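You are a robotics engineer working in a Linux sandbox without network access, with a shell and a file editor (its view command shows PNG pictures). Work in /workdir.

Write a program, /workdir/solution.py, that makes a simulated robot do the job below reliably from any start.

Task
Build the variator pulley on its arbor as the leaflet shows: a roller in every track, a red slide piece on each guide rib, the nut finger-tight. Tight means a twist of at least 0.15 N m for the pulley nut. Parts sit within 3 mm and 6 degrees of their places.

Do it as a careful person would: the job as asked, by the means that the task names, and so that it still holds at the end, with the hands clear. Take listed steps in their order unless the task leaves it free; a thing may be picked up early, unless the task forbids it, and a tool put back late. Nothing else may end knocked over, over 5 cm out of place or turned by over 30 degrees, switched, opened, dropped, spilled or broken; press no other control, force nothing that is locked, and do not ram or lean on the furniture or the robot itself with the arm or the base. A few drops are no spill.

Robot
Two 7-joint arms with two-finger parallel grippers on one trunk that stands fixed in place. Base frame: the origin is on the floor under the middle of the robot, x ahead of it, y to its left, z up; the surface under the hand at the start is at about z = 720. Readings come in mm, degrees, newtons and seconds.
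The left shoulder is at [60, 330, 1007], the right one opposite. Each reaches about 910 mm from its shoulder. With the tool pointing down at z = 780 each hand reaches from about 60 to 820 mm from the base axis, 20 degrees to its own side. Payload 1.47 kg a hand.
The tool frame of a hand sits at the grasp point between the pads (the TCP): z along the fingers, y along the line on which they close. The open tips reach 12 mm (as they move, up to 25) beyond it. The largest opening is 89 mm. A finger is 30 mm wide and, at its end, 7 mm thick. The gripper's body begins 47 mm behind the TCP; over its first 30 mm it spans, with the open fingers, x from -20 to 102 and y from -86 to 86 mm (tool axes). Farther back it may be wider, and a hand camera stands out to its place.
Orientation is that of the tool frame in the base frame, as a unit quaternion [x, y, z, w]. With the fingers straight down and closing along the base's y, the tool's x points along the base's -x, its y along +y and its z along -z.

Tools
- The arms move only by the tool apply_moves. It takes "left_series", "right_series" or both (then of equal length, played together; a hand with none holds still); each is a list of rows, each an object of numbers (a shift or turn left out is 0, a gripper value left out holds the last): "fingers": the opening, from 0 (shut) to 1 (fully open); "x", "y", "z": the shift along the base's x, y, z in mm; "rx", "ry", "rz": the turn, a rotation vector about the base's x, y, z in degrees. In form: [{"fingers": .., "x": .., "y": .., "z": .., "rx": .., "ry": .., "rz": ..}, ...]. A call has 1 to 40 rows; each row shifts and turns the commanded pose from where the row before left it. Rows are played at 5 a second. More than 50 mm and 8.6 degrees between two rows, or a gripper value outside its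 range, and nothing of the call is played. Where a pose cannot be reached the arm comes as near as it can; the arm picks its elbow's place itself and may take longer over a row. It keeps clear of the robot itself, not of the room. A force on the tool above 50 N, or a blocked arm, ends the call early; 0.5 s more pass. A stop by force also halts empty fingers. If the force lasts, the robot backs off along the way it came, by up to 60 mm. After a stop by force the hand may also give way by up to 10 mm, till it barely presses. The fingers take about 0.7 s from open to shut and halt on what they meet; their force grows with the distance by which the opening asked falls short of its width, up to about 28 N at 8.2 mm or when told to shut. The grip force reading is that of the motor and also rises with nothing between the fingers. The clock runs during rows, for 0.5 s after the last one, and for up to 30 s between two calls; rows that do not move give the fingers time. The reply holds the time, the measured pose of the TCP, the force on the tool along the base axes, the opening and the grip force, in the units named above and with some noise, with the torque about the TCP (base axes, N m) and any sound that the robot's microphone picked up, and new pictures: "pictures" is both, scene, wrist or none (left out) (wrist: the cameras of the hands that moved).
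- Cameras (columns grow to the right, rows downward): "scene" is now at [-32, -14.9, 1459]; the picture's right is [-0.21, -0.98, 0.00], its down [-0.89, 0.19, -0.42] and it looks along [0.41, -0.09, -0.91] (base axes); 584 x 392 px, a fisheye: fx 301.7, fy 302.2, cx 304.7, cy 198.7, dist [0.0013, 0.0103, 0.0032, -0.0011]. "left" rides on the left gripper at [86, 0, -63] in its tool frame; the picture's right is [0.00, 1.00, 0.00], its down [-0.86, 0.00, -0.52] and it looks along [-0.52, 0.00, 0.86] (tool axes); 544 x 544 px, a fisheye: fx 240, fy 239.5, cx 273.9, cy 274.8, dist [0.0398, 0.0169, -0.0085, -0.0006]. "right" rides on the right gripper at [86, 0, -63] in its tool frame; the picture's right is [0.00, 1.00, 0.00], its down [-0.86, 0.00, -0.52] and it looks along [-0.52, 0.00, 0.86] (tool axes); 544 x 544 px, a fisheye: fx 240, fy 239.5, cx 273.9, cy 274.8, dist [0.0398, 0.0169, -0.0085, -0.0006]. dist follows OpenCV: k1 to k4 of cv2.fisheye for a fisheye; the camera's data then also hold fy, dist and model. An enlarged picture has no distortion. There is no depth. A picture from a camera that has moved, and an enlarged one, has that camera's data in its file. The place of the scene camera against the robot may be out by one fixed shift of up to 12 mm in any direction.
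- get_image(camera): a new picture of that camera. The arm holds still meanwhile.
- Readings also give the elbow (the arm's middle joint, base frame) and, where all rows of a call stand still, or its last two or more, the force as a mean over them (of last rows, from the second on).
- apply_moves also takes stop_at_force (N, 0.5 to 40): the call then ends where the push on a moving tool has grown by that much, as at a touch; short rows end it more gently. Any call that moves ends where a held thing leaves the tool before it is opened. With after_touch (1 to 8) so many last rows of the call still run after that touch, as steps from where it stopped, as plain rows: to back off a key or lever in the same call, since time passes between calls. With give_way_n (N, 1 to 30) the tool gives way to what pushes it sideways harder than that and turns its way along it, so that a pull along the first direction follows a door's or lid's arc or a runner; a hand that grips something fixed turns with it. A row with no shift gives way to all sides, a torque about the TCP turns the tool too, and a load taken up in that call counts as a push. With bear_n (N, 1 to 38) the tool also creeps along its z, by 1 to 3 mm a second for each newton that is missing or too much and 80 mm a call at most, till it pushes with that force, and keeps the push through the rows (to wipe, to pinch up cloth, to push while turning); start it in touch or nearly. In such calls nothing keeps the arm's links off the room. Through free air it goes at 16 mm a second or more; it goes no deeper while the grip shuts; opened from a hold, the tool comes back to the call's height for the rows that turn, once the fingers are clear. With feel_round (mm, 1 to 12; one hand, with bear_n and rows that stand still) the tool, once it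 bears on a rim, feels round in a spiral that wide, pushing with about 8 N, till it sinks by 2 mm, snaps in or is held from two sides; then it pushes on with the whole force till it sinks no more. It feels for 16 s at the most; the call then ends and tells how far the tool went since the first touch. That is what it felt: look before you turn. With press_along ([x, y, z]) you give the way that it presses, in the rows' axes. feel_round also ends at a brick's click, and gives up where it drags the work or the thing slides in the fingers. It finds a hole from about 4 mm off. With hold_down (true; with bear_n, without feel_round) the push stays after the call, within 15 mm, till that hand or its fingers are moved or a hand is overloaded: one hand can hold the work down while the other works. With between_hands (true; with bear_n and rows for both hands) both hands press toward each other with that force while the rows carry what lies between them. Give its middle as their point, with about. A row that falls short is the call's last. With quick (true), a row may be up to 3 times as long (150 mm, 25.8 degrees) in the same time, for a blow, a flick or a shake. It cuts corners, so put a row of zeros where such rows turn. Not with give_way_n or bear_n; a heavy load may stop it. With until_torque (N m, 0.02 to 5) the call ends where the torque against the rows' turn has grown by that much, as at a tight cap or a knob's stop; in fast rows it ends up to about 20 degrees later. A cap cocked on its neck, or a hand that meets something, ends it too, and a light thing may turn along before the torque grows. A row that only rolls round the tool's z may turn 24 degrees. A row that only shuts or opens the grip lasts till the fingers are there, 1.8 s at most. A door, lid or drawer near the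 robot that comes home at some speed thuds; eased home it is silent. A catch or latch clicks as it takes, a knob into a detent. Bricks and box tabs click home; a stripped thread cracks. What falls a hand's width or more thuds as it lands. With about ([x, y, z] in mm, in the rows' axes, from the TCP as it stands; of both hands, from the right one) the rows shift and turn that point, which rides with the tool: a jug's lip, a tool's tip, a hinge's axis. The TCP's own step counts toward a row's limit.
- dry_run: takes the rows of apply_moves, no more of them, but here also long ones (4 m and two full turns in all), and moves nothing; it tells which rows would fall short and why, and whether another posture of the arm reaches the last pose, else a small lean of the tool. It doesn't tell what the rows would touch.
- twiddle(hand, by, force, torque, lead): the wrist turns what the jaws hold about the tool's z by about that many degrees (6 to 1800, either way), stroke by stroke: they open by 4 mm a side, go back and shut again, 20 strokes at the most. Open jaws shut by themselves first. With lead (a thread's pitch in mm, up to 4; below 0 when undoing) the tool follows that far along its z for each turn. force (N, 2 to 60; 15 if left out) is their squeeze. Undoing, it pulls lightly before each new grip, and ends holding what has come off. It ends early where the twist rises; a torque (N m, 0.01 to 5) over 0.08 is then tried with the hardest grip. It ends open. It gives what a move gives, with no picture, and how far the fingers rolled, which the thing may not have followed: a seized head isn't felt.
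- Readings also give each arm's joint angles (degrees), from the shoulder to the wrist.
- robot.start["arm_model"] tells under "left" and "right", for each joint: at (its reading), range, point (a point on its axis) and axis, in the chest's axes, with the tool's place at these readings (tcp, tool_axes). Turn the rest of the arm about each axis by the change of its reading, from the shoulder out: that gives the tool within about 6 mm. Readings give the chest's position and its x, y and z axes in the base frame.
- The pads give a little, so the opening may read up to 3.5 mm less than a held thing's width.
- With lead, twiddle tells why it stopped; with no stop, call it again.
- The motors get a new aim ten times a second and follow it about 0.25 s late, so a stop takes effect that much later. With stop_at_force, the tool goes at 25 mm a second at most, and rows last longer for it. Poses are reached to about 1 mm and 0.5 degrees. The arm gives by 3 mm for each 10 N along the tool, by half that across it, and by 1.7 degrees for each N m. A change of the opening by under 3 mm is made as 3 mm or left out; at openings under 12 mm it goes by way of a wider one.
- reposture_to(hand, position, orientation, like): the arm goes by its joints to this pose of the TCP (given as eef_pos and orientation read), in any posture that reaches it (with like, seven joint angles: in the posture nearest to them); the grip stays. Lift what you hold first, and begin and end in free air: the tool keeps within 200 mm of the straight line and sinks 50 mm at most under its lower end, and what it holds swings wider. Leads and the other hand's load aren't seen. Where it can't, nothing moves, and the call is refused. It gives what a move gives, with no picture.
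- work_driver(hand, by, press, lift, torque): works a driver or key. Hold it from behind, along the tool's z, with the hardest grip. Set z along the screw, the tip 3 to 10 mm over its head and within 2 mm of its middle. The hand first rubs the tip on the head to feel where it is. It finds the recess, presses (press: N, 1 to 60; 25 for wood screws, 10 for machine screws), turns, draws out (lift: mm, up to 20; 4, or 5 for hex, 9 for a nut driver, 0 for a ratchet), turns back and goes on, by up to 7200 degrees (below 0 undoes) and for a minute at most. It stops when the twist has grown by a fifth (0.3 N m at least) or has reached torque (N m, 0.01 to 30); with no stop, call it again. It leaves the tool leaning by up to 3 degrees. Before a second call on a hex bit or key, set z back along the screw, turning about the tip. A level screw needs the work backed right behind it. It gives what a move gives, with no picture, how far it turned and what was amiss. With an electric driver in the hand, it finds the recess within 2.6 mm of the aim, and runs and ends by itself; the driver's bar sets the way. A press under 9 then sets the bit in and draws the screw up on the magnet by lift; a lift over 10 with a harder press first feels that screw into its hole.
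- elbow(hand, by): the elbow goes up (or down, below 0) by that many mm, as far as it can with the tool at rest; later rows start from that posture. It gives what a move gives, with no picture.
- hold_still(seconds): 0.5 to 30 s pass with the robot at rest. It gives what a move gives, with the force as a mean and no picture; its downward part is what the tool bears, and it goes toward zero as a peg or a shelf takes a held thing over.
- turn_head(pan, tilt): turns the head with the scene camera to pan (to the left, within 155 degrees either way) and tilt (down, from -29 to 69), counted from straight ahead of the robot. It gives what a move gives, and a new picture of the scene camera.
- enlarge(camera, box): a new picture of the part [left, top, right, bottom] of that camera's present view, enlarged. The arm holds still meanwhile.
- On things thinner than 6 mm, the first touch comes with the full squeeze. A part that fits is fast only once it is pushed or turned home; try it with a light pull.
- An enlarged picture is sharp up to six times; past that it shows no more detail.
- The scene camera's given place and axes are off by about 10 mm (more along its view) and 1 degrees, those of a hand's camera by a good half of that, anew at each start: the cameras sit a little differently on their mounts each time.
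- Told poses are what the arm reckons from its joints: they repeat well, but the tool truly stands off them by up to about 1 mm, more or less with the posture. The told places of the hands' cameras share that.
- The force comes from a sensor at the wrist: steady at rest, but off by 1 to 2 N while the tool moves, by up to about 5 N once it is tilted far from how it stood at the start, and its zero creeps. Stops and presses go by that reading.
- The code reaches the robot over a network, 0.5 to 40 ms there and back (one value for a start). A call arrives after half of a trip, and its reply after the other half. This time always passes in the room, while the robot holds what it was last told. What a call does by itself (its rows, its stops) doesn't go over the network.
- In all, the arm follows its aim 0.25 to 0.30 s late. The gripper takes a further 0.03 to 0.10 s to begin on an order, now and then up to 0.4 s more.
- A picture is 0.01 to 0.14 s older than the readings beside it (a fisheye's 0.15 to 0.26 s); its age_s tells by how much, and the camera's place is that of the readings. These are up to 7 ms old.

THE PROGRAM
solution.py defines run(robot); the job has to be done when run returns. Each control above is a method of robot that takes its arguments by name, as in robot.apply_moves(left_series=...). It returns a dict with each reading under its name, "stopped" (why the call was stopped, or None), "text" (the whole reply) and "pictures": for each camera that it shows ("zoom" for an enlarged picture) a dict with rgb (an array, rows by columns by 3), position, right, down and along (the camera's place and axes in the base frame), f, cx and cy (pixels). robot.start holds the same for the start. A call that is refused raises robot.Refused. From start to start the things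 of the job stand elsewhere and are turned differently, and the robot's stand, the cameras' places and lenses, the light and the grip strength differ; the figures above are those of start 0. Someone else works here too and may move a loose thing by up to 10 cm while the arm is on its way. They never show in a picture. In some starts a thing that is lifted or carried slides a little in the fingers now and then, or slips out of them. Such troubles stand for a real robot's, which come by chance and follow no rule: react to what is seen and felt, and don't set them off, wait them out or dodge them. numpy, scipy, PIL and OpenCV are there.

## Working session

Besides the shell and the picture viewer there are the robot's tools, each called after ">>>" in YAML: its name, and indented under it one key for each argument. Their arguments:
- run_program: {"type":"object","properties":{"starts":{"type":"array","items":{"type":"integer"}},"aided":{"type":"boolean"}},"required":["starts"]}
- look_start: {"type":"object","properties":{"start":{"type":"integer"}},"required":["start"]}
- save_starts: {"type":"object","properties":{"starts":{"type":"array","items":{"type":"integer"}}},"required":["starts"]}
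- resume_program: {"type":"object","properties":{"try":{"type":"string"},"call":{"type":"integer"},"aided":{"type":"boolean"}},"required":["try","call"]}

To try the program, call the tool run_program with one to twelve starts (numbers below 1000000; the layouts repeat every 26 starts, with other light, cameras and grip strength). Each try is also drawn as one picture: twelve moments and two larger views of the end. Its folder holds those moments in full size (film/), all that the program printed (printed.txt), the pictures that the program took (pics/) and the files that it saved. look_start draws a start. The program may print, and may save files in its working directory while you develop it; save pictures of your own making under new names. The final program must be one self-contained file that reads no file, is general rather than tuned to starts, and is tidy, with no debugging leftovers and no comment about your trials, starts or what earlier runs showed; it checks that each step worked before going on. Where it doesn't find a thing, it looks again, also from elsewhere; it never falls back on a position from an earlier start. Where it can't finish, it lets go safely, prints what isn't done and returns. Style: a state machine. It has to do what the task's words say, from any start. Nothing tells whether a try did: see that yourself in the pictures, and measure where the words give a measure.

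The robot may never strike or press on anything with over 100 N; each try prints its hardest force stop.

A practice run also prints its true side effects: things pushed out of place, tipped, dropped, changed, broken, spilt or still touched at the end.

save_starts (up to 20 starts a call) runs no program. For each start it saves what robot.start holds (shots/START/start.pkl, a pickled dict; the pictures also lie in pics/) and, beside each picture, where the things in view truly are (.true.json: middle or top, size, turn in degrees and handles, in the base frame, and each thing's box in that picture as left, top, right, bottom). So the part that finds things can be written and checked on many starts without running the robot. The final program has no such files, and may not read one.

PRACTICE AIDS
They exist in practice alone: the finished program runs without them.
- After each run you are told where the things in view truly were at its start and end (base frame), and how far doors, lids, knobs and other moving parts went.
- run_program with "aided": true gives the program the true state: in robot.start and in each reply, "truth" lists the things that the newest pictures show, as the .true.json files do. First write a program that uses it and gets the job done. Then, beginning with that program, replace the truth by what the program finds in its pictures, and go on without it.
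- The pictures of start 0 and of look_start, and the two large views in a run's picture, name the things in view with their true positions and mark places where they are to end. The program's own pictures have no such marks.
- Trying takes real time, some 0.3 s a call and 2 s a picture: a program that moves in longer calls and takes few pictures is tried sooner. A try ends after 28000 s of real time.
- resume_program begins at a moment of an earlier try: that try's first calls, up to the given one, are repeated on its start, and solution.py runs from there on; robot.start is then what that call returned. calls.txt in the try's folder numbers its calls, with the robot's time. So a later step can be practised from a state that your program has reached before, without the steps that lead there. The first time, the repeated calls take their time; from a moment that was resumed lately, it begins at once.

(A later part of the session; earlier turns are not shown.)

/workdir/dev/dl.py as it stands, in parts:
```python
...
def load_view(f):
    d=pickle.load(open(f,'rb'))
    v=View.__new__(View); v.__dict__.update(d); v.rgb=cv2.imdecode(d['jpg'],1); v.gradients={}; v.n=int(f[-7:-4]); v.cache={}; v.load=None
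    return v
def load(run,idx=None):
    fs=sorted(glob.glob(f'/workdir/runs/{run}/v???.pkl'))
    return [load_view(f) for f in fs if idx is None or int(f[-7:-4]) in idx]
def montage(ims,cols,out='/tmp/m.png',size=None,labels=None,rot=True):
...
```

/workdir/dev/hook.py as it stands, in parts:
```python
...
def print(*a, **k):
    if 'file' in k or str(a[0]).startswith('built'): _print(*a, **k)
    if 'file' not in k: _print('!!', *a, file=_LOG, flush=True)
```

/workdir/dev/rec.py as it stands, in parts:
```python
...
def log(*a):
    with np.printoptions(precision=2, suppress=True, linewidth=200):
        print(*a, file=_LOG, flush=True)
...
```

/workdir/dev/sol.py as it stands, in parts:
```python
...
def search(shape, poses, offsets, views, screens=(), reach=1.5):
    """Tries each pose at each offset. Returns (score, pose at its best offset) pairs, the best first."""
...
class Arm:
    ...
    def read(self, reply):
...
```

>>> run_program:
  starts: [130,132,135,141,142,147,148,149,150,151,152,153]
  aided: true

```text
start 130: the program ran to its end; ended at 1513 s after 976 calls; force stops 0; side effects: none; picture: runs/034_start130/film.png
truly, at the start (base frame, mm): pulley arbor middle [721.0, -94.0, 769.0], turned 95.0 degrees; pulley washer middle [773.0, -315.0, 737.0], turned -102.0 degrees; steel sleeve middle [639.0, -229.0, 745.0], turned 80.0 degrees; sliding pulley middle [663.0, 201.0, 746.0], turned -115.0 degrees; roller weight middle [597.0, -271.0, 738.0], turned 170.0 degrees; roller weight middle [540.0, -379.0, 728.0], turned -126.0 degrees; roller weight middle [602.0, -302.0, 736.0], turned -102.0 degrees; roller weight middle [687.0, -353.0, 736.0], turned 104.0 degrees; roller weight middle [558.0, -274.0, 736.0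], turned -108.0 degrees; roller weight middle [680.0, -271.0, 736.0], turned 159.0 degrees; slide piece middle [730.0, -336.0, 736.0], turned 113.0 degrees; slide piece middle [739.0, -373.0, 736.0], turned 65.0 degrees; ramp plate middle [814.0, 148.0, 741.0], turned -80.0 degrees; pulley nut middle [788.0, -398.0, 732.0], turned 69.0 degrees; oil filler plug middle [778.0, -662.0, 1005.0], turned -101.0 degrees; pulley board middle [751.0, 137.0, 728.0], turned -80.0 degrees
truly, at the end (base frame, mm): pulley arbor middle [694.0, -100.0, 769.0], turned 94.0 degrees; pulley washer middle [777.0, -220.0, 727.0], turned -152.0 degrees; pulley washer middle [694.0, -101.0, 762.0], turned -115.0 degrees; steel sleeve middle [694.0, -101.0, 778.0], turned -156.0 degrees; sliding pulley middle [693.0, -101.0, 778.0], turned 92.0 degrees; roller weight middle [695.0, -125.0, 779.0], turned 2.0 degrees; roller weight middle [692.0, -78.0, 779.0], turned -178.0 degrees; roller weight middle [714.0, -113.0, 779.0], turned 62.0 degrees; roller weight middle [673.0, -114.0, 779.0], turned 122.0 degrees; roller weight middle [672.0, -91.0, 779.0], turned -118.0 degrees; roller weight middle [713.0, -89.0, 779.0], turned 122.0 degrees; slide piece middle [711.0, -66.0, 789.0], turned 62.0 degrees; slide piece middle [715.0, -135.0, 789.0], turned -58.0 degrees; ramp plate middle [723.0, 33.0, 728.0], turned 147.0 degrees; pulley nut middle [788.0, -398.0, 732.0], turned 69.0 degrees; pulley board middle [751.0, 138.0, 728.0], turned -80.0 degrees
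built 12

start 132: the program ran to its end; ended at 740 s after 455 calls; force stops 0; side effects: none; picture: runs/034_start132/film.png
truly, at the start (base frame, mm): pulley arbor middle [675.0, -136.0, 769.0], turned -14.0 degrees; pulley washer middle [783.0, -295.0, 737.0], turned -101.0 degrees; pulley washer middle [773.0, -349.0, 737.0], turned -101.0 degrees; steel sleeve middle [584.0, -252.0, 745.0], turned -165.0 degrees; sliding pulley middle [715.0, 130.0, 751.0], turned 58.0 degrees; roller weight middle [747.0, -419.0, 736.0], turned 6.0 degrees; roller weight middle [558.0, -214.0, 728.0], turned -71.0 degrees; roller weight middle [714.0, -317.0, 736.0], turned 36.0 degrees; roller weight middle [632.0, -427.0, 728.0], turned 157.0 degrees; roller weight middle [672.0, -248.0, 736.0], turned 159.0 degrees; roller weight middle [524.0, -281.0, 728.0], turned -64.0 degrees; slide piece middle [526.0, -333.0, 728.0], turned -62.0 degrees; slide piece middle [712.0, -256.0, 736.0], turned -91.0 degrees; slide piece middle [608.0, -309.0, 733.0], turned 84.0 degrees; ramp plate middle [836.0, 43.0, 741.0], turned -105.0 degrees; pulley nut middle [720.0, -385.0, 734.0], turned -101.0 degrees
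truly, at the end (base frame, mm): pulley arbor middle [675.0, -136.0, 769.0], turned -14.0 degrees; pulley washer middle [675.0, -136.0, 762.0], turned 80.0 degrees; pulley washer middle [773.0, -349.0, 737.0], turned -101.0 degrees; steel sleeve middle [674.0, -136.0, 778.0], turned 173.0 degrees; sliding pulley middle [674.0, -137.0, 778.0], turned -41.0 degrees; roller weight middle [678.0, -113.0, 779.0], turned 169.0 degrees; roller weight middle [558.0, -214.0, 728.0], turned -71.0 degrees; roller weight middle [714.0, -317.0, 736.0], turned 36.0 degrees; roller weight middle [632.0, -427.0, 728.0], turned 157.0 degrees; roller weight middle [636.0, -150.0, 784.0], turned 21.0 degrees; roller weight middle [524.0, -281.0, 728.0], turned -64.0 degrees; slide piece middle [526.0, -333.0, 728.0], turned -62.0 degrees; slide piece middle [712.0, -256.0, 736.0], turned -91.0 degrees; slide piece middle [608.0, -309.0, 733.0], turned 68.0 degrees; ramp plate middle [836.0, 43.0, 741.0], turned -105.0 degrees; pulley nut middle [720.0, -385.0, 734.0], turned -101.0 degrees
built 4

start 135: the program ran to its end; ended at 762 s after 480 calls; force stops 0; side effects: none; picture: runs/034_start135/film.png
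truly, at the start (base frame, mm): pulley arbor middle [684.0, -135.0, 769.0], turned -153.0 degrees; pulley washer middle [760.0, -316.0, 737.0], turned -102.0 degrees; pulley washer middle [748.0, -369.0, 737.0], turned -102.0 degrees; steel sleeve middle [489.0, -379.0, 730.0], turned -103.0 degrees; sliding pulley middle [616.0, 135.0, 739.0], turned -118.0 degrees; roller weight middle [800.0, -307.0, 728.0], turned -35.0 degrees; roller weight middle [568.0, -221.0, 728.0], turned -116.0 degrees; roller weight middle [590.0, -444.0, 728.0], turned 170.0 degrees; roller weight middle [545.0, -432.0, 726.0], turned 99.0 degrees; roller weight middle [742.0, -430.0, 736.0], turned -3.0 degrees; roller weight middle [671.0, -405.0, 736.0], turned 122.0 degrees; slide piece middle [689.0, -344.0, 736.0], turned -137.0 degrees; slide piece middle [536.0, -353.0, 737.0], turned -58.0 degrees; slide piece middle [790.0, -350.0, 728.0], turned -158.0 degrees; ramp plate middle [808.0, 65.0, 741.0], turned -107.0 degrees; pulley nut middle [646.0, -448.0, 731.0], turned -81.0 degrees
truly, at the end (base frame, mm): pulley arbor middle [684.0, -135.0, 769.0], turned -153.0 degrees; pulley washer middle [684.0, -136.0, 762.0], turned -135.0 degrees; pulley washer middle [748.0, -369.0, 737.0], turned -102.0 degrees; steel sleeve middle [684.0, -136.0, 778.0], turned 15.0 degrees; sliding pulley middle [684.0, -136.0, 778.0], turned 76.0 degrees; roller weight middle [701.0, -152.0, 779.0], turned -134.0 degrees; roller weight middle [667.0, -119.0, 779.0], turned -134.0 degrees; roller weight middle [690.0, -113.0, 779.0], turned 166.0 degrees; roller weight middle [657.0, -142.0, 786.0], turned 171.0 degrees; roller weight middle [660.0, -161.0, 783.0], turned 117.0 degrees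; roller weight middle [707.0, -130.0, 779.0], turned 106.0 degrees; slide piece middle [689.0, -344.0, 736.0], turned -137.0 degrees; slide piece middle [536.0, -353.0, 737.0], turned -58.0 degrees; slide piece middle [790.0, -350.0, 728.0], turned -158.0 degrees; ramp plate middle [808.0, 65.0, 741.0], turned -107.0 degrees; pulley nut middle [646.0, -448.0, 731.0], turned -81.0 degrees
built 7

start 141: the program ran to its end; ended at 1515 s after 968 calls; force stops 0; side effects: none; picture: runs/034_start141/film.png
truly, at the start (base frame, mm): pulley arbor middle [635.0, 166.0, 769.0], turned 68.0 degrees; pulley washer middle [701.0, 13.0, 737.0], turned -91.0 degrees; pulley washer middle [700.0, -42.0, 737.0], turned -91.0 degrees; steel sleeve middle [645.0, -52.0, 743.0], turned -97.0 degrees; sliding pulley middle [596.0, 339.0, 751.0], turned 136.0 degrees; roller weight middle [532.0, 39.0, 736.0], turned -52.0 degrees; roller weight middle [580.0, -117.0, 736.0], turned -132.0 degrees; roller weight middle [697.0, -98.0, 736.0], turned -125.0 degrees; roller weight middle [663.0, 45.0, 736.0], turned -55.0 degrees; roller weight middle [601.0, 13.0, 736.0], turned 144.0 degrees; roller weight middle [450.0, -116.0, 726.0], turned -40.0 degrees; slide piece middle [738.0, -12.0, 728.0], turned -110.0 degrees; slide piece middle [666.0, 0.0, 736.0], turned 3.0 degrees; slide piece middle [631.0, -84.0, 736.0], turned 122.0 degrees; ramp plate middle [709.0, 426.0, 741.0], turned -64.0 degrees; pulley nut middle [512.0, -114.0, 736.0], turned -73.0 degrees
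truly, at the end (base frame, mm): pulley arbor middle [635.0, 166.0, 769.0], turned 68.0 degrees; pulley washer middle [659.0, 134.0, 803.0], turned -93.0 degrees; pulley washer middle [634.0, 166.0, 762.0], turned -174.0 degrees; steel sleeve middle [634.0, 166.0, 778.0], turned 46.0 degrees; sliding pulley middle [634.0, 166.0, 778.0], turned -57.0 degrees; roller weight middle [657.0, 167.0, 779.0], turned -87.0 degrees; roller weight middle [623.0, 145.0, 779.0], turned -27.0 degrees; roller weight middle [610.0, 165.0, 779.0], turned -87.0 degrees; roller weight middle [646.0, 146.0, 779.0], turned -147.0 degrees; roller weight middle [645.0, 186.0, 779.0], turned -27.0 degrees; roller weight middle [621.0, 185.0, 779.0], turned -147.0 degrees; slide piece middle [668.0, 188.0, 789.0], turned 31.0 degrees; slide piece middle [598.0, 185.0, 789.0], turned 154.0 degrees; slide piece middle [636.0, 125.0, 789.0], turned -82.0 degrees; ramp plate middle [634.0, 166.0, 793.0], turned -178.0 degrees; pulley nut middle [512.0, -113.0, 736.0], turned -73.0 degrees
built 13

start 142: the program ran to its end; ended at 661 s after 431 calls; force stops 0; side effects: none; picture: runs/034_start142/film.png
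truly, at the start (base frame, mm): pulley arbor middle [726.0, -63.0, 769.0], turned -10.0 degrees; pulley washer middle [748.0, -216.0, 737.0], turned -95.0 degrees; pulley washer middle [743.0, -271.0, 737.0], turned -95.0 degrees; steel sleeve middle [554.0, -183.0, 745.0], turned 168.0 degrees; sliding pulley middle [625.0, 164.0, 744.0], turned 29.0 degrees; roller weight middle [756.0, -320.0, 736.0], turned 158.0 degrees; roller weight middle [633.0, -305.0, 736.0], turned -35.0 degrees; roller weight middle [689.0, -264.0, 736.0], turned -82.0 degrees; roller weight middle [679.0, -165.0, 728.0], turned 6.0 degrees; roller weight middle [552.0, -216.0, 736.0], turned -95.0 degrees; roller weight middle [571.0, -327.0, 736.0], turned 37.0 degrees; slide piece middle [505.0, -269.0, 726.0], turned -61.0 degrees; slide piece middle [638.0, -209.0, 736.0], turned 133.0 degrees; slide piece middle [604.0, -345.0, 736.0], turned 17.0 degrees; ramp plate middle [805.0, 150.0, 741.0], turned -94.0 degrees; pulley nut middle [523.0, -349.0, 731.0], turned 69.0 degrees
truly, at the end (base frame, mm): pulley arbor middle [683.0, -77.0, 769.0], turned -16.0 degrees; pulley washer middle [748.0, -216.0, 737.0], turned -95.0 degrees; pulley washer middle [683.0, -77.0, 762.0], turned -179.0 degrees; steel sleeve middle [683.0, -76.0, 778.0], turned 177.0 degrees; sliding pulley middle [683.0, -76.0, 778.0], turned 132.0 degrees; roller weight middle [694.0, -41.0, 784.0], turned -3.0 degrees; roller weight middle [676.0, -99.0, 779.0], turned -18.0 degrees; roller weight middle [689.0, -264.0, 736.0], turned -82.0 degrees; roller weight middle [698.0, -94.0, 779.0], turned -138.0 degrees; roller weight middle [667.0, -59.0, 779.0], turned -138.0 degrees; roller weight middle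 [660.0, -81.0, 779.0], turned 102.0 degrees; slide piece middle [505.0, -269.0, 726.0], turned -61.0 degrees; slide piece middle [638.0, -209.0, 736.0], turned 133.0 degrees; slide piece middle [604.0, -345.0, 736.0], turned 17.0 degrees; ramp plate middle [805.0, 150.0, 741.0], turned -94.0 degrees; pulley nut middle [523.0, -349.0, 731.0], turned 69.0 degrees
built 7

start 147: the program ran to its end; ended at 1581 s after 905 calls; force stops 0; side effects: none; picture: runs/034_start147/film.png
truly, at the start (base frame, mm): pulley arbor middle [625.0, 70.0, 769.0], turned -97.0 degrees; pulley washer middle [720.0, -82.0, 737.0], turned -93.0 degrees; pulley washer middle [718.0, -137.0, 737.0], turned -93.0 degrees; steel sleeve middle [735.0, -210.0, 743.0], turned 155.0 degrees; sliding pulley middle [512.0, 336.0, 741.0], turned 96.0 degrees; roller weight middle [617.0, -236.0, 728.0], turned -25.0 degrees; roller weight middle [698.0, -181.0, 736.0], turned -72.0 degrees; roller weight middle [607.0, -16.0, 728.0], turned 173.0 degrees; roller weight middle [506.0, -76.0, 736.0], turned -120.0 degrees; roller weight middle [518.0, -215.0, 736.0], turned -44.0 degrees; roller weight middle [655.0, -130.0, 736.0], turned 159.0 degrees; slide piece middle [668.0, -63.0, 736.0], turned 63.0 degrees; slide piece middle [494.0, -143.0, 736.0], turned -166.0 degrees; slide piece middle [529.0, -156.0, 738.0], turned 25.0 degrees; ramp plate middle [704.0, 258.0, 741.0], turned -93.0 degrees; pulley nut middle [728.0, -39.0, 731.0], turned 63.0 degrees
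truly, at the end (base frame, mm): pulley arbor middle [625.0, 70.0, 769.0], turned -97.0 degrees; pulley washer middle [625.0, 70.0, 762.0], turned -144.0 degrees; pulley washer middle [625.0, 70.0, 800.0], turned -41.0 degrees; steel sleeve middle [624.0, 70.0, 778.0], turned 40.0 degrees; sliding pulley middle [625.0, 70.0, 778.0], turned 145.0 degrees; roller weight middle [644.0, 57.0, 779.0], turned 55.0 degrees; roller weight middle [627.0, 93.0, 779.0], turned 175.0 degrees; roller weight middle [646.0, 80.0, 779.0], turned -65.0 degrees; roller weight middle [604.0, 60.0, 779.0], turned -65.0 degrees; roller weight middle [606.0, 84.0, 779.0], turned -125.0 degrees; roller weight middle [623.0, 46.0, 779.0], turned 175.0 degrees; slide piece middle [665.0, 66.0, 789.0], turned -6.0 degrees; slide piece middle [608.0, 107.0, 789.0], turned 115.0 degrees; slide piece middle [601.0, 36.0, 789.0], turned -125.0 degrees; ramp plate middle [625.0, 70.0, 793.0], turned 143.0 degrees; pulley nut middle [625.0, 70.0, 807.0], turned 163.0 degrees
built 15

start 148: the program ran to its end; ended at 965 s after 730 calls; force stops 0; side effects: va roller4 is still touched; picture: runs/034_start148/film.png
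truly, at the start (base frame, mm): pulley arbor middle [758.0, -6.0, 769.0], turned -68.0 degrees; pulley washer middle [774.0, -160.0, 737.0], turned -92.0 degrees; pulley washer middle [771.0, -215.0, 737.0], turned -92.0 degrees; steel sleeve middle [770.0, -273.0, 743.0], turned -25.0 degrees; sliding pulley middle [567.0, 270.0, 740.0], turned 23.0 degrees; roller weight middle [600.0, -290.0, 736.0], turned 100.0 degrees; roller weight middle [544.0, -306.0, 728.0], turned 122.0 degrees; roller weight middle [629.0, -316.0, 726.0], turned -61.0 degrees; roller weight middle [581.0, -126.0, 737.0], turned -117.0 degrees; roller weight middle [476.0, -221.0, 728.0], turned -88.0 degrees; roller weight middle [676.0, -139.0, 736.0], turned 101.0 degrees; slide piece middle [716.0, -204.0, 736.0], turned -26.0 degrees; slide piece middle [757.0, -318.0, 726.0], turned 176.0 degrees; slide piece middle [641.0, -134.0, 738.0], turned -27.0 degrees; ramp plate middle [775.0, 224.0, 741.0], turned -80.0 degrees; pulley nut middle [578.0, -162.0, 737.0], turned -95.0 degrees
truly, at the end (base frame, mm): pulley arbor middle [667.0, -42.0, 769.0], turned -66.0 degrees; pulley washer middle [771.0, -219.0, 737.0], turned -90.0 degrees; steel sleeve middle [667.0, -42.0, 778.0], turned -27.0 degrees; sliding pulley middle [667.0, -42.0, 778.0], turned -32.0 degrees; roller weight middle [647.0, -29.0, 779.0], turned 58.0 degrees; roller weight middle [695.0, -59.0, 784.0], turned -122.0 degrees; roller weight middle [646.0, -53.0, 779.0], turned 118.0 degrees; roller weight middle [668.0, -18.0, 779.0], turned -2.0 degrees; roller weight middle [688.0, -58.0, 808.0], turned 55.0 degrees; roller weight middle [665.0, -65.0, 779.0], turned 178.0 degrees; slide piece middle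 [715.0, -210.0, 736.0], turned -24.0 degrees; slide piece middle [757.0, -318.0, 726.0], turned 177.0 degrees; slide piece middle [639.0, -143.0, 737.0], turned -25.0 degrees; ramp plate middle [775.0, 224.0, 741.0], turned -80.0 degrees; pulley nut middle [576.0, -173.0, 737.0], turned -93.0 degrees; roller board middle [671.0, -220.0, 730.0], turned -90.0 degrees
built 7

start 149: the program ran to its end; ended at 613 s after 368 calls; force stops 0; side effects: none; picture: runs/034_start149/film.png
truly, at the start (base frame, mm): pulley arbor middle [633.0, 128.0, 769.0], turned 172.0 degrees; pulley washer middle [735.0, -20.0, 737.0], turned -88.0 degrees; pulley washer middle [737.0, -75.0, 737.0], turned -88.0 degrees; steel sleeve middle [634.0, -65.0, 743.0], turned 6.0 degrees; sliding pulley middle [537.0, 402.0, 740.0], turned -108.0 degrees; roller weight middle [691.0, -74.0, 736.0], turned -71.0 degrees; roller weight middle [499.0, -59.0, 726.0], turned 110.0 degrees; roller weight middle [596.0, -195.0, 728.0], turned -143.0 degrees; roller weight middle [552.0, -113.0, 738.0], turned -58.0 degrees; roller weight middle [590.0, -117.0, 738.0], turned 120.0 degrees; roller weight middle [525.0, -186.0, 728.0], turned -172.0 degrees; slide piece middle [737.0, -118.0, 736.0], turned -102.0 degrees; slide piece middle [723.0, 26.0, 728.0], turned 118.0 degrees; slide piece middle [632.0, -157.0, 736.0], turned -39.0 degrees; ramp plate middle [727.0, 331.0, 741.0], turned -100.0 degrees; pulley nut middle [514.0, -93.0, 734.0], turned -174.0 degrees
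truly, at the end (base frame, mm): pulley arbor middle [633.0, 128.0, 769.0], turned 172.0 degrees; pulley washer middle [735.0, -20.0, 737.0], turned -88.0 degrees; pulley washer middle [633.0, 128.0, 762.0], turned -93.0 degrees; steel sleeve middle [633.0, 127.0, 778.0], turned -14.0 degrees; sliding pulley middle [607.0, 224.0, 740.0], turned -81.0 degrees; roller weight middle [691.0, -74.0, 736.0], turned -71.0 degrees; roller weight middle [499.0, -59.0, 726.0], turned 110.0 degrees; roller weight middle [596.0, -195.0, 728.0], turned -143.0 degrees; roller weight middle [552.0, -113.0, 738.0], turned -58.0 degrees; roller weight middle [590.0, -117.0, 738.0], turned 120.0 degrees; roller weight middle [525.0, -186.0, 728.0], turned -172.0 degrees; slide piece middle [737.0, -118.0, 736.0], turned -102.0 degrees; slide piece middle [723.0, 26.0, 728.0], turned 118.0 degrees; slide piece middle [632.0, -157.0, 736.0], turned -39.0 degrees; ramp plate middle [727.0, 332.0, 741.0], turned -100.0 degrees; pulley nut middle [514.0, -93.0, 734.0], turned -174.0 degrees
built 2

start 150: the program ran to its end; ended at 648 s after 389 calls; force stops 0; side effects: none; picture: runs/034_start150/film.png
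truly, at the start (base frame, mm): pulley arbor middle [682.0, 16.0, 769.0], turned -70.0 degrees; pulley washer middle [713.0, -140.0, 737.0], turned -96.0 degrees; pulley washer middle [707.0, -195.0, 737.0], turned -96.0 degrees; steel sleeve middle [663.0, -185.0, 743.0], turned -10.0 degrees; sliding pulley middle [585.0, 264.0, 741.0], turned -11.0 degrees; roller weight middle [467.0, -103.0, 728.0], turned 108.0 degrees; roller weight middle [658.0, -238.0, 736.0], turned 159.0 degrees; roller weight middle [567.0, -284.0, 728.0], turned 125.0 degrees; roller weight middle [528.0, -102.0, 738.0], turned 29.0 degrees; roller weight middle [586.0, -166.0, 736.0], turned -123.0 degrees; roller weight middle [692.0, -261.0, 736.0], turned 143.0 degrees; slide piece middle [636.0, -111.0, 736.0], turned -19.0 degrees; slide piece middle [649.0, -292.0, 728.0], turned 119.0 degrees; slide piece middle [559.0, -205.0, 738.0], turned 89.0 degrees; ramp plate middle [783.0, 248.0, 741.0], turned -93.0 degrees; pulley nut middle [733.0, -264.0, 731.0], turned -27.0 degrees
truly, at the end (base frame, mm): pulley arbor middle [649.0, 2.0, 769.0], turned -69.0 degrees; pulley washer middle [713.0, -140.0, 737.0], turned -96.0 degrees; pulley washer middle [649.0, 2.0, 762.0], turned -112.0 degrees; steel sleeve middle [650.0, 2.0, 778.0], turned 19.0 degrees; sliding pulley middle [634.0, 105.0, 737.0], turned -84.0 degrees; roller weight middle [467.0, -103.0, 728.0], turned 108.0 degrees; roller weight middle [658.0, -238.0, 736.0], turned 159.0 degrees; roller weight middle [567.0, -284.0, 728.0], turned 125.0 degrees; roller weight middle [528.0, -102.0, 738.0], turned 29.0 degrees; roller weight middle [586.0, -166.0, 736.0], turned -123.0 degrees; roller weight middle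 [692.0, -261.0, 736.0], turned 143.0 degrees; slide piece middle [636.0, -111.0, 736.0], turned -19.0 degrees; slide piece middle [649.0, -292.0, 728.0], turned 119.0 degrees; slide piece middle [558.0, -206.0, 737.0], turned 90.0 degrees; ramp plate middle [783.0, 248.0, 741.0], turned -93.0 degrees; pulley nut middle [733.0, -264.0, 731.0], turned -27.0 degrees
built 2

start 151: the program ran to its end; ended at 795 s after 373 calls; force stops 0; side effects: none; picture: runs/034_start151/film.png
truly, at the start (base frame, mm): pulley arbor middle [708.0, 111.0, 769.0], turned -25.0 degrees; pulley washer middle [767.0, -52.0, 737.0], turned -98.0 degrees; pulley washer middle [759.0, -107.0, 737.0], turned -98.0 degrees; steel sleeve middle [594.0, -78.0, 743.0], turned 22.0 degrees; sliding pulley middle [662.0, 402.0, 739.0], turned 124.0 degrees; roller weight middle [632.0, -88.0, 736.0], turned -170.0 degrees; roller weight middle [547.0, -67.0, 736.0], turned 63.0 degrees; roller weight middle [758.0, -181.0, 736.0], turned -143.0 degrees; roller weight middle [635.0, -204.0, 728.0], turned -14.0 degrees; roller weight middle [614.0, 2.0, 736.0], turned 46.0 degrees; roller weight middle [582.0, -188.0, 728.0], turned -144.0 degrees; slide piece middle [712.0, -91.0, 736.0], turned 99.0 degrees; slide piece middle [538.0, -144.0, 736.0], turned -122.0 degrees; slide piece middle [595.0, -116.0, 738.0], turned 82.0 degrees; ramp plate middle [853.0, 306.0, 741.0], turned -100.0 degrees; pulley nut middle [673.0, -77.0, 734.0], turned -23.0 degrees
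truly, at the end (base frame, mm): pulley arbor middle [695.0, 114.0, 769.0], turned -25.0 degrees; pulley washer middle [696.0, 114.0, 762.0], turned -93.0 degrees; pulley washer middle [761.0, -128.0, 737.0], turned -85.0 degrees; steel sleeve middle [574.0, -44.0, 730.0], turned -85.0 degrees; sliding pulley middle [662.0, 402.0, 739.0], turned 124.0 degrees; roller weight middle [631.0, -131.0, 736.0], turned -158.0 degrees; roller weight middle [543.0, -131.0, 736.0], turned 74.0 degrees; roller weight middle [773.0, -199.0, 736.0], turned -131.0 degrees; roller weight middle [629.0, -240.0, 728.0], turned -6.0 degrees; roller weight middle [587.0, -71.0, 736.0], turned 44.0 degrees; roller weight middle [613.0, -242.0, 728.0], turned -154.0 degrees; slide piece middle [711.0, -122.0, 736.0], turned 111.0 degrees; slide piece middle [551.0, -209.0, 736.0], turned -110.0 degrees; slide piece middle [602.0, -169.0, 737.0], turned 93.0 degrees; ramp plate middle [853.0, 306.0, 741.0], turned -100.0 degrees; pulley nut middle [671.0, -117.0, 734.0], turned -11.0 degrees
built 1

start 152: the program ran to its end; ended at 1663 s after 983 calls; force stops 0; side effects: none; picture: runs/034_start152/film.png
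truly, at the start (base frame, mm): pulley arbor middle [660.0, 133.0, 769.0], turned -79.0 degrees; pulley washer middle [749.0, -7.0, 737.0], turned -82.0 degrees; pulley washer middle [757.0, -62.0, 737.0], turned -82.0 degrees; steel sleeve middle [703.0, -55.0, 743.0], turned 49.0 degrees; sliding pulley middle [503.0, 301.0, 751.0], turned -29.0 degrees; roller weight middle [623.0, 5.0, 736.0], turned 97.0 degrees; roller weight middle [635.0, -107.0, 736.0], turned -72.0 degrees; roller weight middle [665.0, -95.0, 736.0], turned -149.0 degrees; roller weight middle [667.0, -19.0, 736.0], turned -140.0 degrees; roller weight middle [523.0, -114.0, 726.0], turned 32.0 degrees; roller weight middle [533.0, -58.0, 736.0], turned -173.0 degrees; slide piece middle [581.0, -188.0, 728.0], turned 3.0 degrees; slide piece middle [802.0, -153.0, 728.0], turned -18.0 degrees; slide piece middle [752.0, -120.0, 736.0], turned -148.0 degrees; ramp plate middle [645.0, 352.0, 741.0], turned -87.0 degrees; pulley nut middle [662.0, -179.0, 726.0], turned 151.0 degrees
truly, at the end (base frame, mm): 
built 12

start 153: the program ran to its end; ended at 2170 s after 1234 calls; force stops 0; side effects: none; picture: runs/034_start153/film.png
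truly, at the start (base frame, mm): pulley arbor middle [664.0, 178.0, 769.0], turned -13.0 degrees; pulley washer middle [701.0, 4.0, 737.0], turned -90.0 degrees; pulley washer middle [701.0, -51.0, 737.0], turned -90.0 degrees; steel sleeve middle [605.0, -40.0, 743.0], turned -72.0 degrees; sliding pulley middle [464.0, 425.0, 739.0], turned 94.0 degrees; roller weight middle [747.0, -97.0, 726.0], turned 140.0 degrees; roller weight middle [600.0, -88.0, 736.0], turned 75.0 degrees; roller weight middle [662.0, -62.0, 736.0], turned 4.0 degrees; roller weight middle [586.0, 79.0, 728.0], turned -98.0 degrees; roller weight middle [506.0, -184.0, 728.0], turned -148.0 degrees; roller weight middle [489.0, 65.0, 728.0], turned -22.0 degrees; slide piece middle [452.0, -23.0, 725.0], turned 171.0 degrees; slide piece middle [664.0, -106.0, 736.0], turned 157.0 degrees; slide piece middle [467.0, -79.0, 728.0], turned -15.0 degrees; ramp plate middle [663.0, 372.0, 741.0], turned -95.0 degrees; pulley nut middle [532.0, 46.0, 731.0], turned 50.0 degrees
truly, at the end (base frame, mm): pulley arbor middle [664.0, 178.0, 769.0], turned -13.0 degrees; pulley washer middle [664.0, 178.0, 762.0], turned -150.0 degrees; pulley washer middle [701.0, -51.0, 737.0], turned -90.0 degrees; steel sleeve middle [664.0, 177.0, 778.0], turned 141.0 degrees; sliding pulley middle [664.0, 178.0, 778.0], turned 133.0 degrees; roller weight middle [657.0, 155.0, 779.0], turned -17.0 degrees; roller weight middle [671.0, 200.0, 779.0], turned -17.0 degrees; roller weight middle [641.0, 172.0, 779.0], turned 103.0 degrees; roller weight middle [648.0, 195.0, 779.0], turned -137.0 degrees; roller weight middle [679.0, 160.0, 779.0], turned -137.0 degrees; roller weight middle [687.0, 182.0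, 779.0], turned -77.0 degrees; slide piece middle [692.0, 151.0, 785.0], turned -36.0 degrees; slide piece middle [655.0, 217.0, 789.0], turned 102.0 degrees; slide piece middle [635.0, 150.0, 789.0], turned -137.0 degrees; ramp plate middle [663.0, 372.0, 741.0], turned -95.0 degrees; pulley nut middle [532.0, 46.0, 731.0], turned 50.0 degrees
built 11
```

```bash
cd /workdir; dev/sm 034 | cut -c1-105 | awk '/^034/{print; next} {k=$3" "$4" "$5" "$6" "$7; if(k==p){printf " +%s",$1} else {printf "\n%s",$0}; p=k}' | sed 's/034_start/\n\n/; s/the //g; s/   */ /g' | grep -v '^$'
```

```text
130 RECOVER ramp plate 12 call 976 clock 1512.5 real 1901
 79 seat 0 FUMBLE [ 4. -7. -0.]
 79 seat 0 aim: fingers stand 0.0 mm apart instead of 26
 129 seat 1 pick: stopped in row 3 (right hand): held thing left tool
 258 seat 4 pick: stopped in row 3 (right hand): held thing left tool
 280 seat 4 FUMBLE [-22. -23. 0.]
 280 seat 4 aim: fingers stand 0.0 mm apart instead of 13
 365 seat 6 pick: stopped in row 3 (right hand): held thing left tool
 690 seat 12 FUMBLE [13. 27. -0.]
 690 seat 12 aim: fingers stand 0.0 mm apart instead of 36
 800 seat 12 pick: a finger met something on way down
 902 seat 12 pick: fingers stand 0.0 mm apart instead of 36 +916 +930 +944 +958 +972
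132 CHOOSE roller 4 call 455 clock 740.0 real 1054
 141 seat 2 pick: fingers stand 0.0 mm apart instead of 31.15
 302 seat 4 FUMBLE [ 3. -16. -0.]
 302 seat 4 aim: fingers stand 0.0 mm apart instead of 13
135 CHOOSE roller 7 call 480 clock 762.0 real 1056
 188 seat 4 FUMBLE [ 3. -29. 0.]
 188 seat 4 aim: fingers stand 0.0 mm apart instead of 13
 327 seat 7 FUMBLE [-16. 12. -0.]
 327 seat 7 aim: fingers stand 0.0 mm apart instead of 13
 442 seat 7 nudge: there is no way to get at roller +455
141 RECOVER washer 13 call 968 clock 1515.2 real 1893
 386 seat 10 FUMBLE [-0. -0. -0.]
 386 seat 10 aim: fingers stand 0.0 mm apart instead of 13
 542 seat 13 FUMBLE [ 11. -26. -0.]
 542 seat 13 aim: fingers stand 0.0 mm apart instead of 26
 563 seat 13 pick: fingers stand 6.8 mm apart instead of 26
 572 seat 13 plan: no washer is to be found +776
142 RECOVER roller 7 call 431 clock 660.6 real 935
 290 seat 7 FUMBLE [ 1. -7. -0.]
 290 seat 7 aim: fingers stand 0.0 mm apart instead of 13
 368 seat 7 nudge: there is no way to get at roller +393 +406 +425
147 WITHDRAW None call 903 clock 1576.1 real 2256
 88 seat 1 FUMBLE [ 6. -14. -0.]
 88 seat 1 aim: fingers stand 0.0 mm apart instead of 20
 264 seat 6 pick: fingers stand 0.0 mm apart instead of 13
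 486 seat 10 FUMBLE [ -9. -28. -0.]
 486 seat 10 aim: fingers stand 0.0 mm apart instead of 13
 630 seat 13 FUMBLE [ 7. -17. -0.]
 630 seat 13 aim: fingers stand 0.0 mm apart instead of 26
 716 seat 13 pick: fingers stand 0.0 mm apart instead of 26
 776 seat 14 FUMBLE [ 17. -16. -0.]
 776 seat 14 aim: fingers stand 0.0 mm apart instead of 19.1
148 RECOVER roller 7 call 730 clock 965.4 real 1489
 45 seat 0 draw_arbor: stopped in row 18 (right hand): held thing left tool
 345 seat 7 FUMBLE [-10. -18. -0.]
 345 seat 7 aim: fingers stand 0.0 mm apart instead of 13
 376 seat 7 insert: roller does not go in +440 +483 +547 +588 +652 +693
149 RECOVER sliding pulley 2 call 368 clock 613.4 real 867
 92 seat 1 pick: fingers stand 0.0 mm apart instead of 20
 218 seat 2 FUMBLE [-22. 59. -0.]
 218 seat 2 aim: fingers stand 0.0 mm apart instead of 31.15
 242 seat 2 nudge: there is no way to get at sliding pulley +255 +274 +299 +324 +337 +356
150 RECOVER sliding pulley 2 call 389 clock 647.9 real 930
 108 seat 1 FUMBLE [ 2. -32. -0.]
 108 seat 1 aim: fingers stand 0.0 mm apart instead of 20
 251 seat 2 FUMBLE [-17. 60. -0.]
 251 seat 2 aim: fingers stand 0.0 mm apart instead of 31.15
 269 seat 2 nudge: there is no way to get at sliding pulley +288 +313 +326 +339 +358 +377
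151 CHOOSE steel sleeve 1 call 373 clock 795.5 real 1237
 112 seat 1 FUMBLE [-11. -20. -0.]
 112 seat 1 aim: fingers stand 0.0 mm apart instead of 20
152 RECOVER ramp plate 12 call 983 clock 1662.9 real 2221
 103 seat 1 FUMBLE [ 3. -16. -0.]
 103 seat 1 aim: fingers stand 0.0 mm apart instead of 20
 396 seat 4 FUMBLE [ 0. -32. -0.]
 396 seat 4 aim: fingers stand 0.0 mm apart instead of 13
 689 seat 10 FUMBLE [-14. -10. -0.]
 689 seat 10 aim: fingers stand 0.0 mm apart instead of 13
 850 seat 12 FUMBLE [-4. 59. -0.]
 850 seat 12 aim: fingers stand 0.0 mm apart instead of 36
 868 seat 12 nudge: there is no way to get at ramp plate
 881 seat 12 nudge: a finger met something on way down
 937 seat 12 pick: fingers stand 0.0 mm apart instead of 36 +951 +965 +979
153 RECOVER slide piece 11 call 1234 clock 2170.2 real 2858
 97 seat 1 FUMBLE [-2. -9. -0.]
 97 seat 1 aim: fingers stand 0.0 mm apart instead of 20
 222 seat 4 pick: fingers stand 0.0 mm apart instead of 13
 599 seat 10 FUMBLE [-17. -8. 0.]
 599 seat 10 aim: fingers stand 0.0 mm apart instead of 13
 707 seat 11 insert: stopped in row 1 (left hand): held thing left tool
 715 seat 11 plan: no slide piece is to be found
 1214 seat 11 pick: fingers stand 4.8 mm apart instead of 13
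 1228 seat 11 nudge: there is no way to get at slide piece
```

```bash
cd /workdir; dev/py <<'E'
ims=[];lab=[]
for s,call in ((130,905),(132,455),(135,445),(141,563),(142,370),(148,374),(149,245),(150,270),(151,373),(152,870),(152,940),(153,1214)):
    fs=sorted(glob.glob(f'/workdir/runs/034_start{s}/v???.pkl'))
    best=None
    for f in fs:
        d=pickle.load(open(f,'rb'))
        if d.get('call',0)<=call and d.get('state') in('PLAN','NUDGE')+(('AIM',) if s==148 else ()): best=f
    v=load_view(best); ims.append((255*(v.rgb/255.)**.8).astype(np.uint8)); lab.append(f'{s} v{v.n}')
montage(ims,4,size=400,labels=lab)
E
```

```text
(no output)
```

View /tmp/m.png

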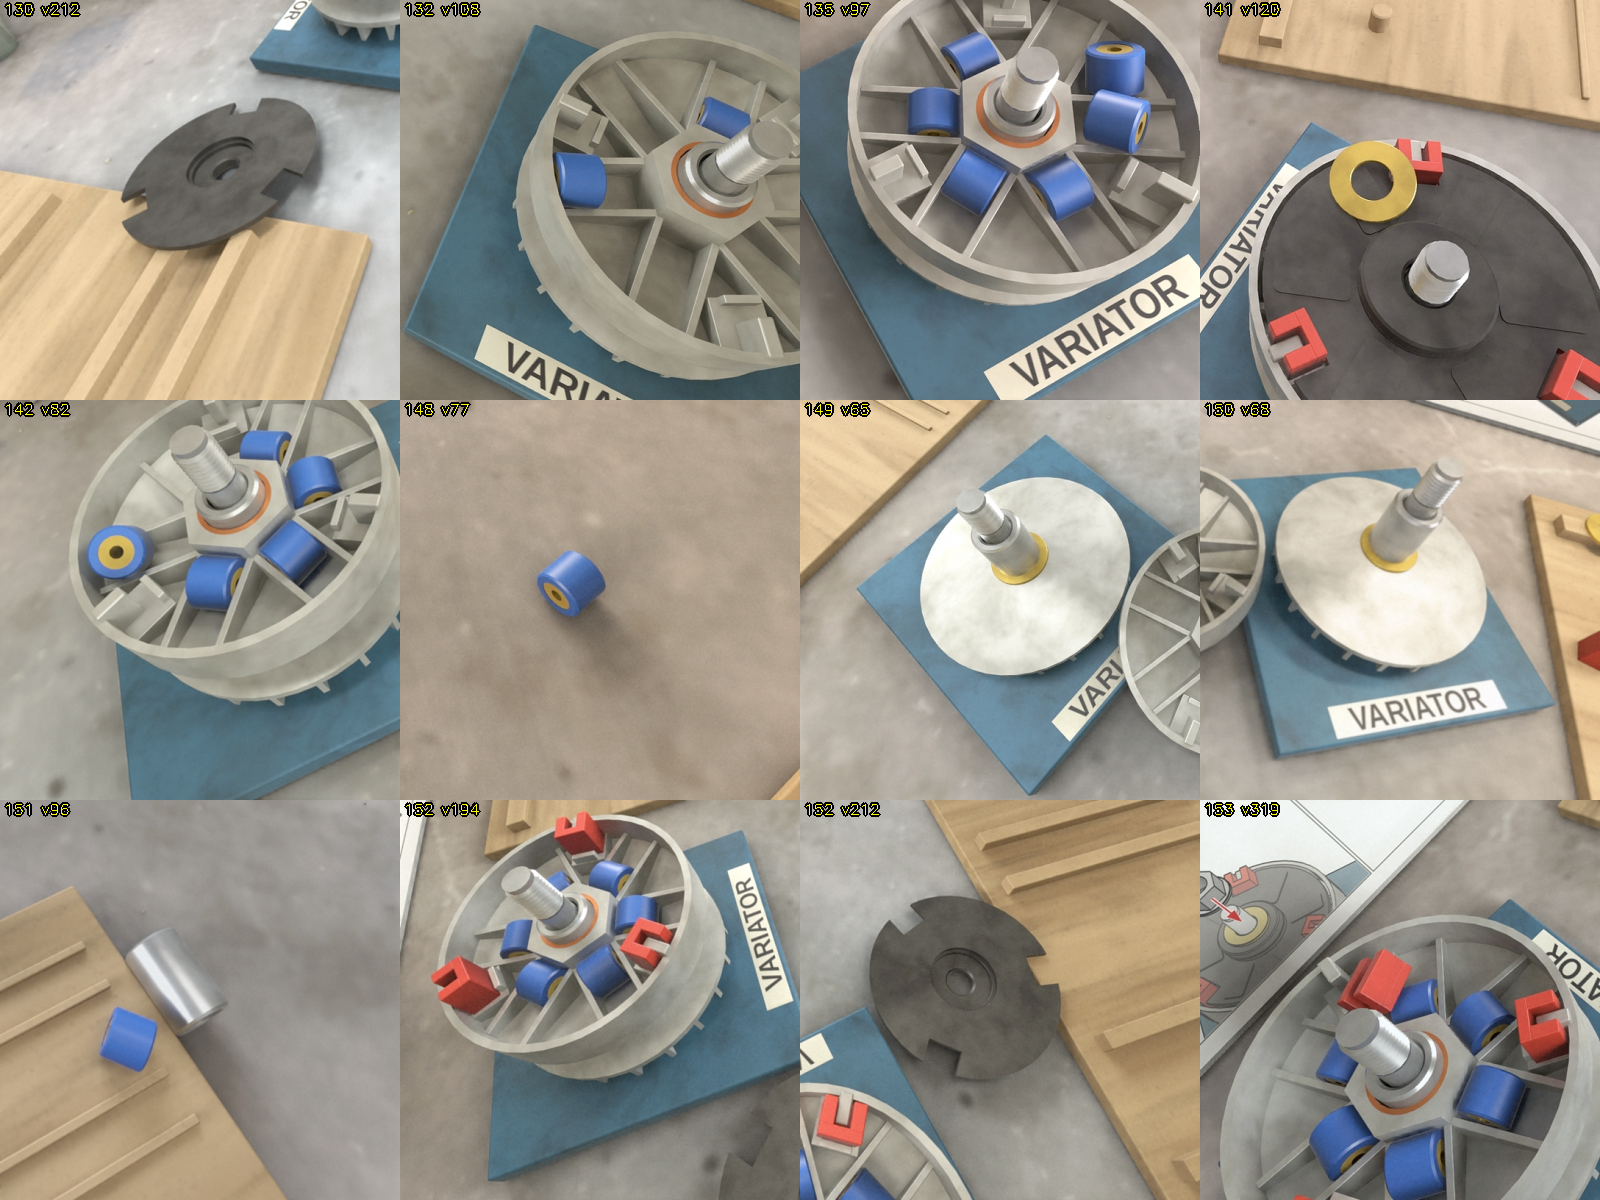

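```bash
cd /workdir; dev/py <<'E'
import re,collections
n=0; T=collections.Counter()
for r in sorted(glob.glob('/workdir/runs/0[23]*/log.txt')):
    run=r.split('/')[-2]
    if run[:3] not in('020','021','022','023','024','025','030','034'): continue
    L=open(r).read().split('\n'); M=open(r[:-7]+'moves.txt').read().split('\n'); out=[]
    H=[(i,l.split()) for i,l in enumerate(L) if l.startswith('== ')]
    for (i,h),(k,g) in zip(H,H[1:]):
        body=L[i:k]
        if h[1] in('PICK','AIM','SET_DOWN','INSERT'): T[h[1]]+=float(g[-3])-float(h[-3])
        n+=h[1]=='PICK'
        if any('FUMBLE' in l for l in body) or h[1] not in('PICK','AIM','SET_DOWN','INSERT'): continue
        t=[l for l in body if l.startswith('!!') and('left the tool' in l or 'fingers stand' in l)]
        if not t: continue
        a,b=int(h[-5]),int(g[-5]); held=None
        for m in M:
            w=m.split()
            if not w or not w[0].isdigit() or not a<int(w[0])<=b or 'enlarge' in m or 'REFUSED' in m: continue
            q=re.search(r'-> \[(.*?)\] \[.*?\] \[.*?\] (\S+) (\S+)',m)
            if not q: continue
            if float(q[3])>20 and float(q[2])>5 and held is None: held=float(w[1])
            if float(q[2])<3 or 'left the tool' in m:
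                if held or h[1]!='PICK': out.append('%s:%s:%s@%s'%(h[1][:3],h[2][:4],w[2][:5],np.array(q[1].split(','),float).round()[2]))
                break
    if out: print(run,*out)
print(n,T)
E
dev/lg 034_start151 112 200 | cut -c1-170 | tail -12; dev/lg 034_start151 350 400 | cut -c1-170 | tail -5;  dev/lg 034_start132 430 460 | cut -c1-170 | tail -9
```

```text
022_start22 AIM:slid:apply@898.0
025_start11 PIC:stee:apply@791.0 AIM:slid:repos@888.0 PIC:nut:apply@881.0
025_start18 AIM:stee:repos@878.0
025_start22 PIC:slid:apply@880.0
030_start108 AIM:roll:apply@880.0
030_start114 AIM:slid:hold_@880.0
034_start130 PIC:stee:apply@793.0 PIC:roll:apply@879.0 PIC:roll:apply@872.0
034_start153 INS:slid:apply@842.0
498 Counter({'PICK': 7476.399999999994, 'INSERT': 4276.299999999999, 'AIM': 2082.9999999999995, 'SET_DOWN': 954.9})
== AIM steel sleeve 1 call 112 clock 173.2
!! FUMBLE [-11. -20. -0.]
!! aim: the fingers stand 0.0 mm apart instead of 20
== RECOVER steel sleeve 1 call 117 clock 180.0
truth [608 18 730] t90 v28
== PLAN steel sleeve 1 call 121 clock 185.8 v29 v30 v31 v32
locate roller [638. -90. 738.] [631.8 -87.8 735.8] tilt 89.7 yaw 63.5 score 0.94
locate slide piece [712. -91. 738.] [712.2 -91.0 735.3] tilt 0.5 yaw 98.6 score 0.83
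locate steel sleeve [673. -72. 742.] [672.4 -76.0 727.8] tilt 2.6 yaw 3.1 score 0.29
locate nut [673. -72. 742.] [673.4 -77.7 727.6] tilt 0.4 yaw 6.5 score 0.66 v33 v34 v35 v36
locate nut [669. 55. 738.] [662.8 68.4 723.5] tilt 97.6 yaw -7.4 score 0.34 v37 v38 v39 v40 v41 v42 v43 v44 v45 v46 v47 v48
locate steel sleeve [672. 48. 732.] [677.4 55.7 723.1] tilt 87.2 yaw 142.4 score 0.36 v49 v50 v51 v52 v53 v54
locate roller [589. -66. 738.] [588.8 -65.2 736.4] tilt 90.3 yaw -58.3 score 0.95
locate steel sleeve [593. -42. 738.] [577.7 -38.8 729.9] tilt 90.4 yaw -89.3 score 0.43
locate steel sleeve [565. -46. 742.] [577.8 -38.8 730.2] tilt 90.2 yaw -106.6 score 0.40
nudge [593.3 -7.0 758.7] spin 90 lean 8@90 [579.7 -24.3 758.7] spin 90 lean 8@90
!! built 1
nudge [657.9 -172.1 813.3] spin 53 lean 36@53 [640.6 -158.6 813.3] spin 53 lean 36@53
== PLAN roller 4 call 436 clock 707.6 v105 v106
locate roller [ 636. -145. 786.] [635.1 -144.5 784.2] tilt 94.0 yaw 111.3 score 0.77
plan None
== NUDGE roller 4 call 443 clock 714.3
truth [ 680 -114 779] t23 [ 558 -214 728] t0 [ 714 -317 736] t6 [ 632 -427 728] t0 [ 635 -145 785] t89 [ 524 -281 728] t6 v107 v108
locate roller [ 635. -143. 786.] [634.7 -144.0 784.9] tilt 94.8 yaw -133.7 score 0.89
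nudge [646.4 -115.6 816.2] spin 77 lean 20@77 [638.0 -135.9 816.2] spin 77 lean 20@77
!! built 4
```

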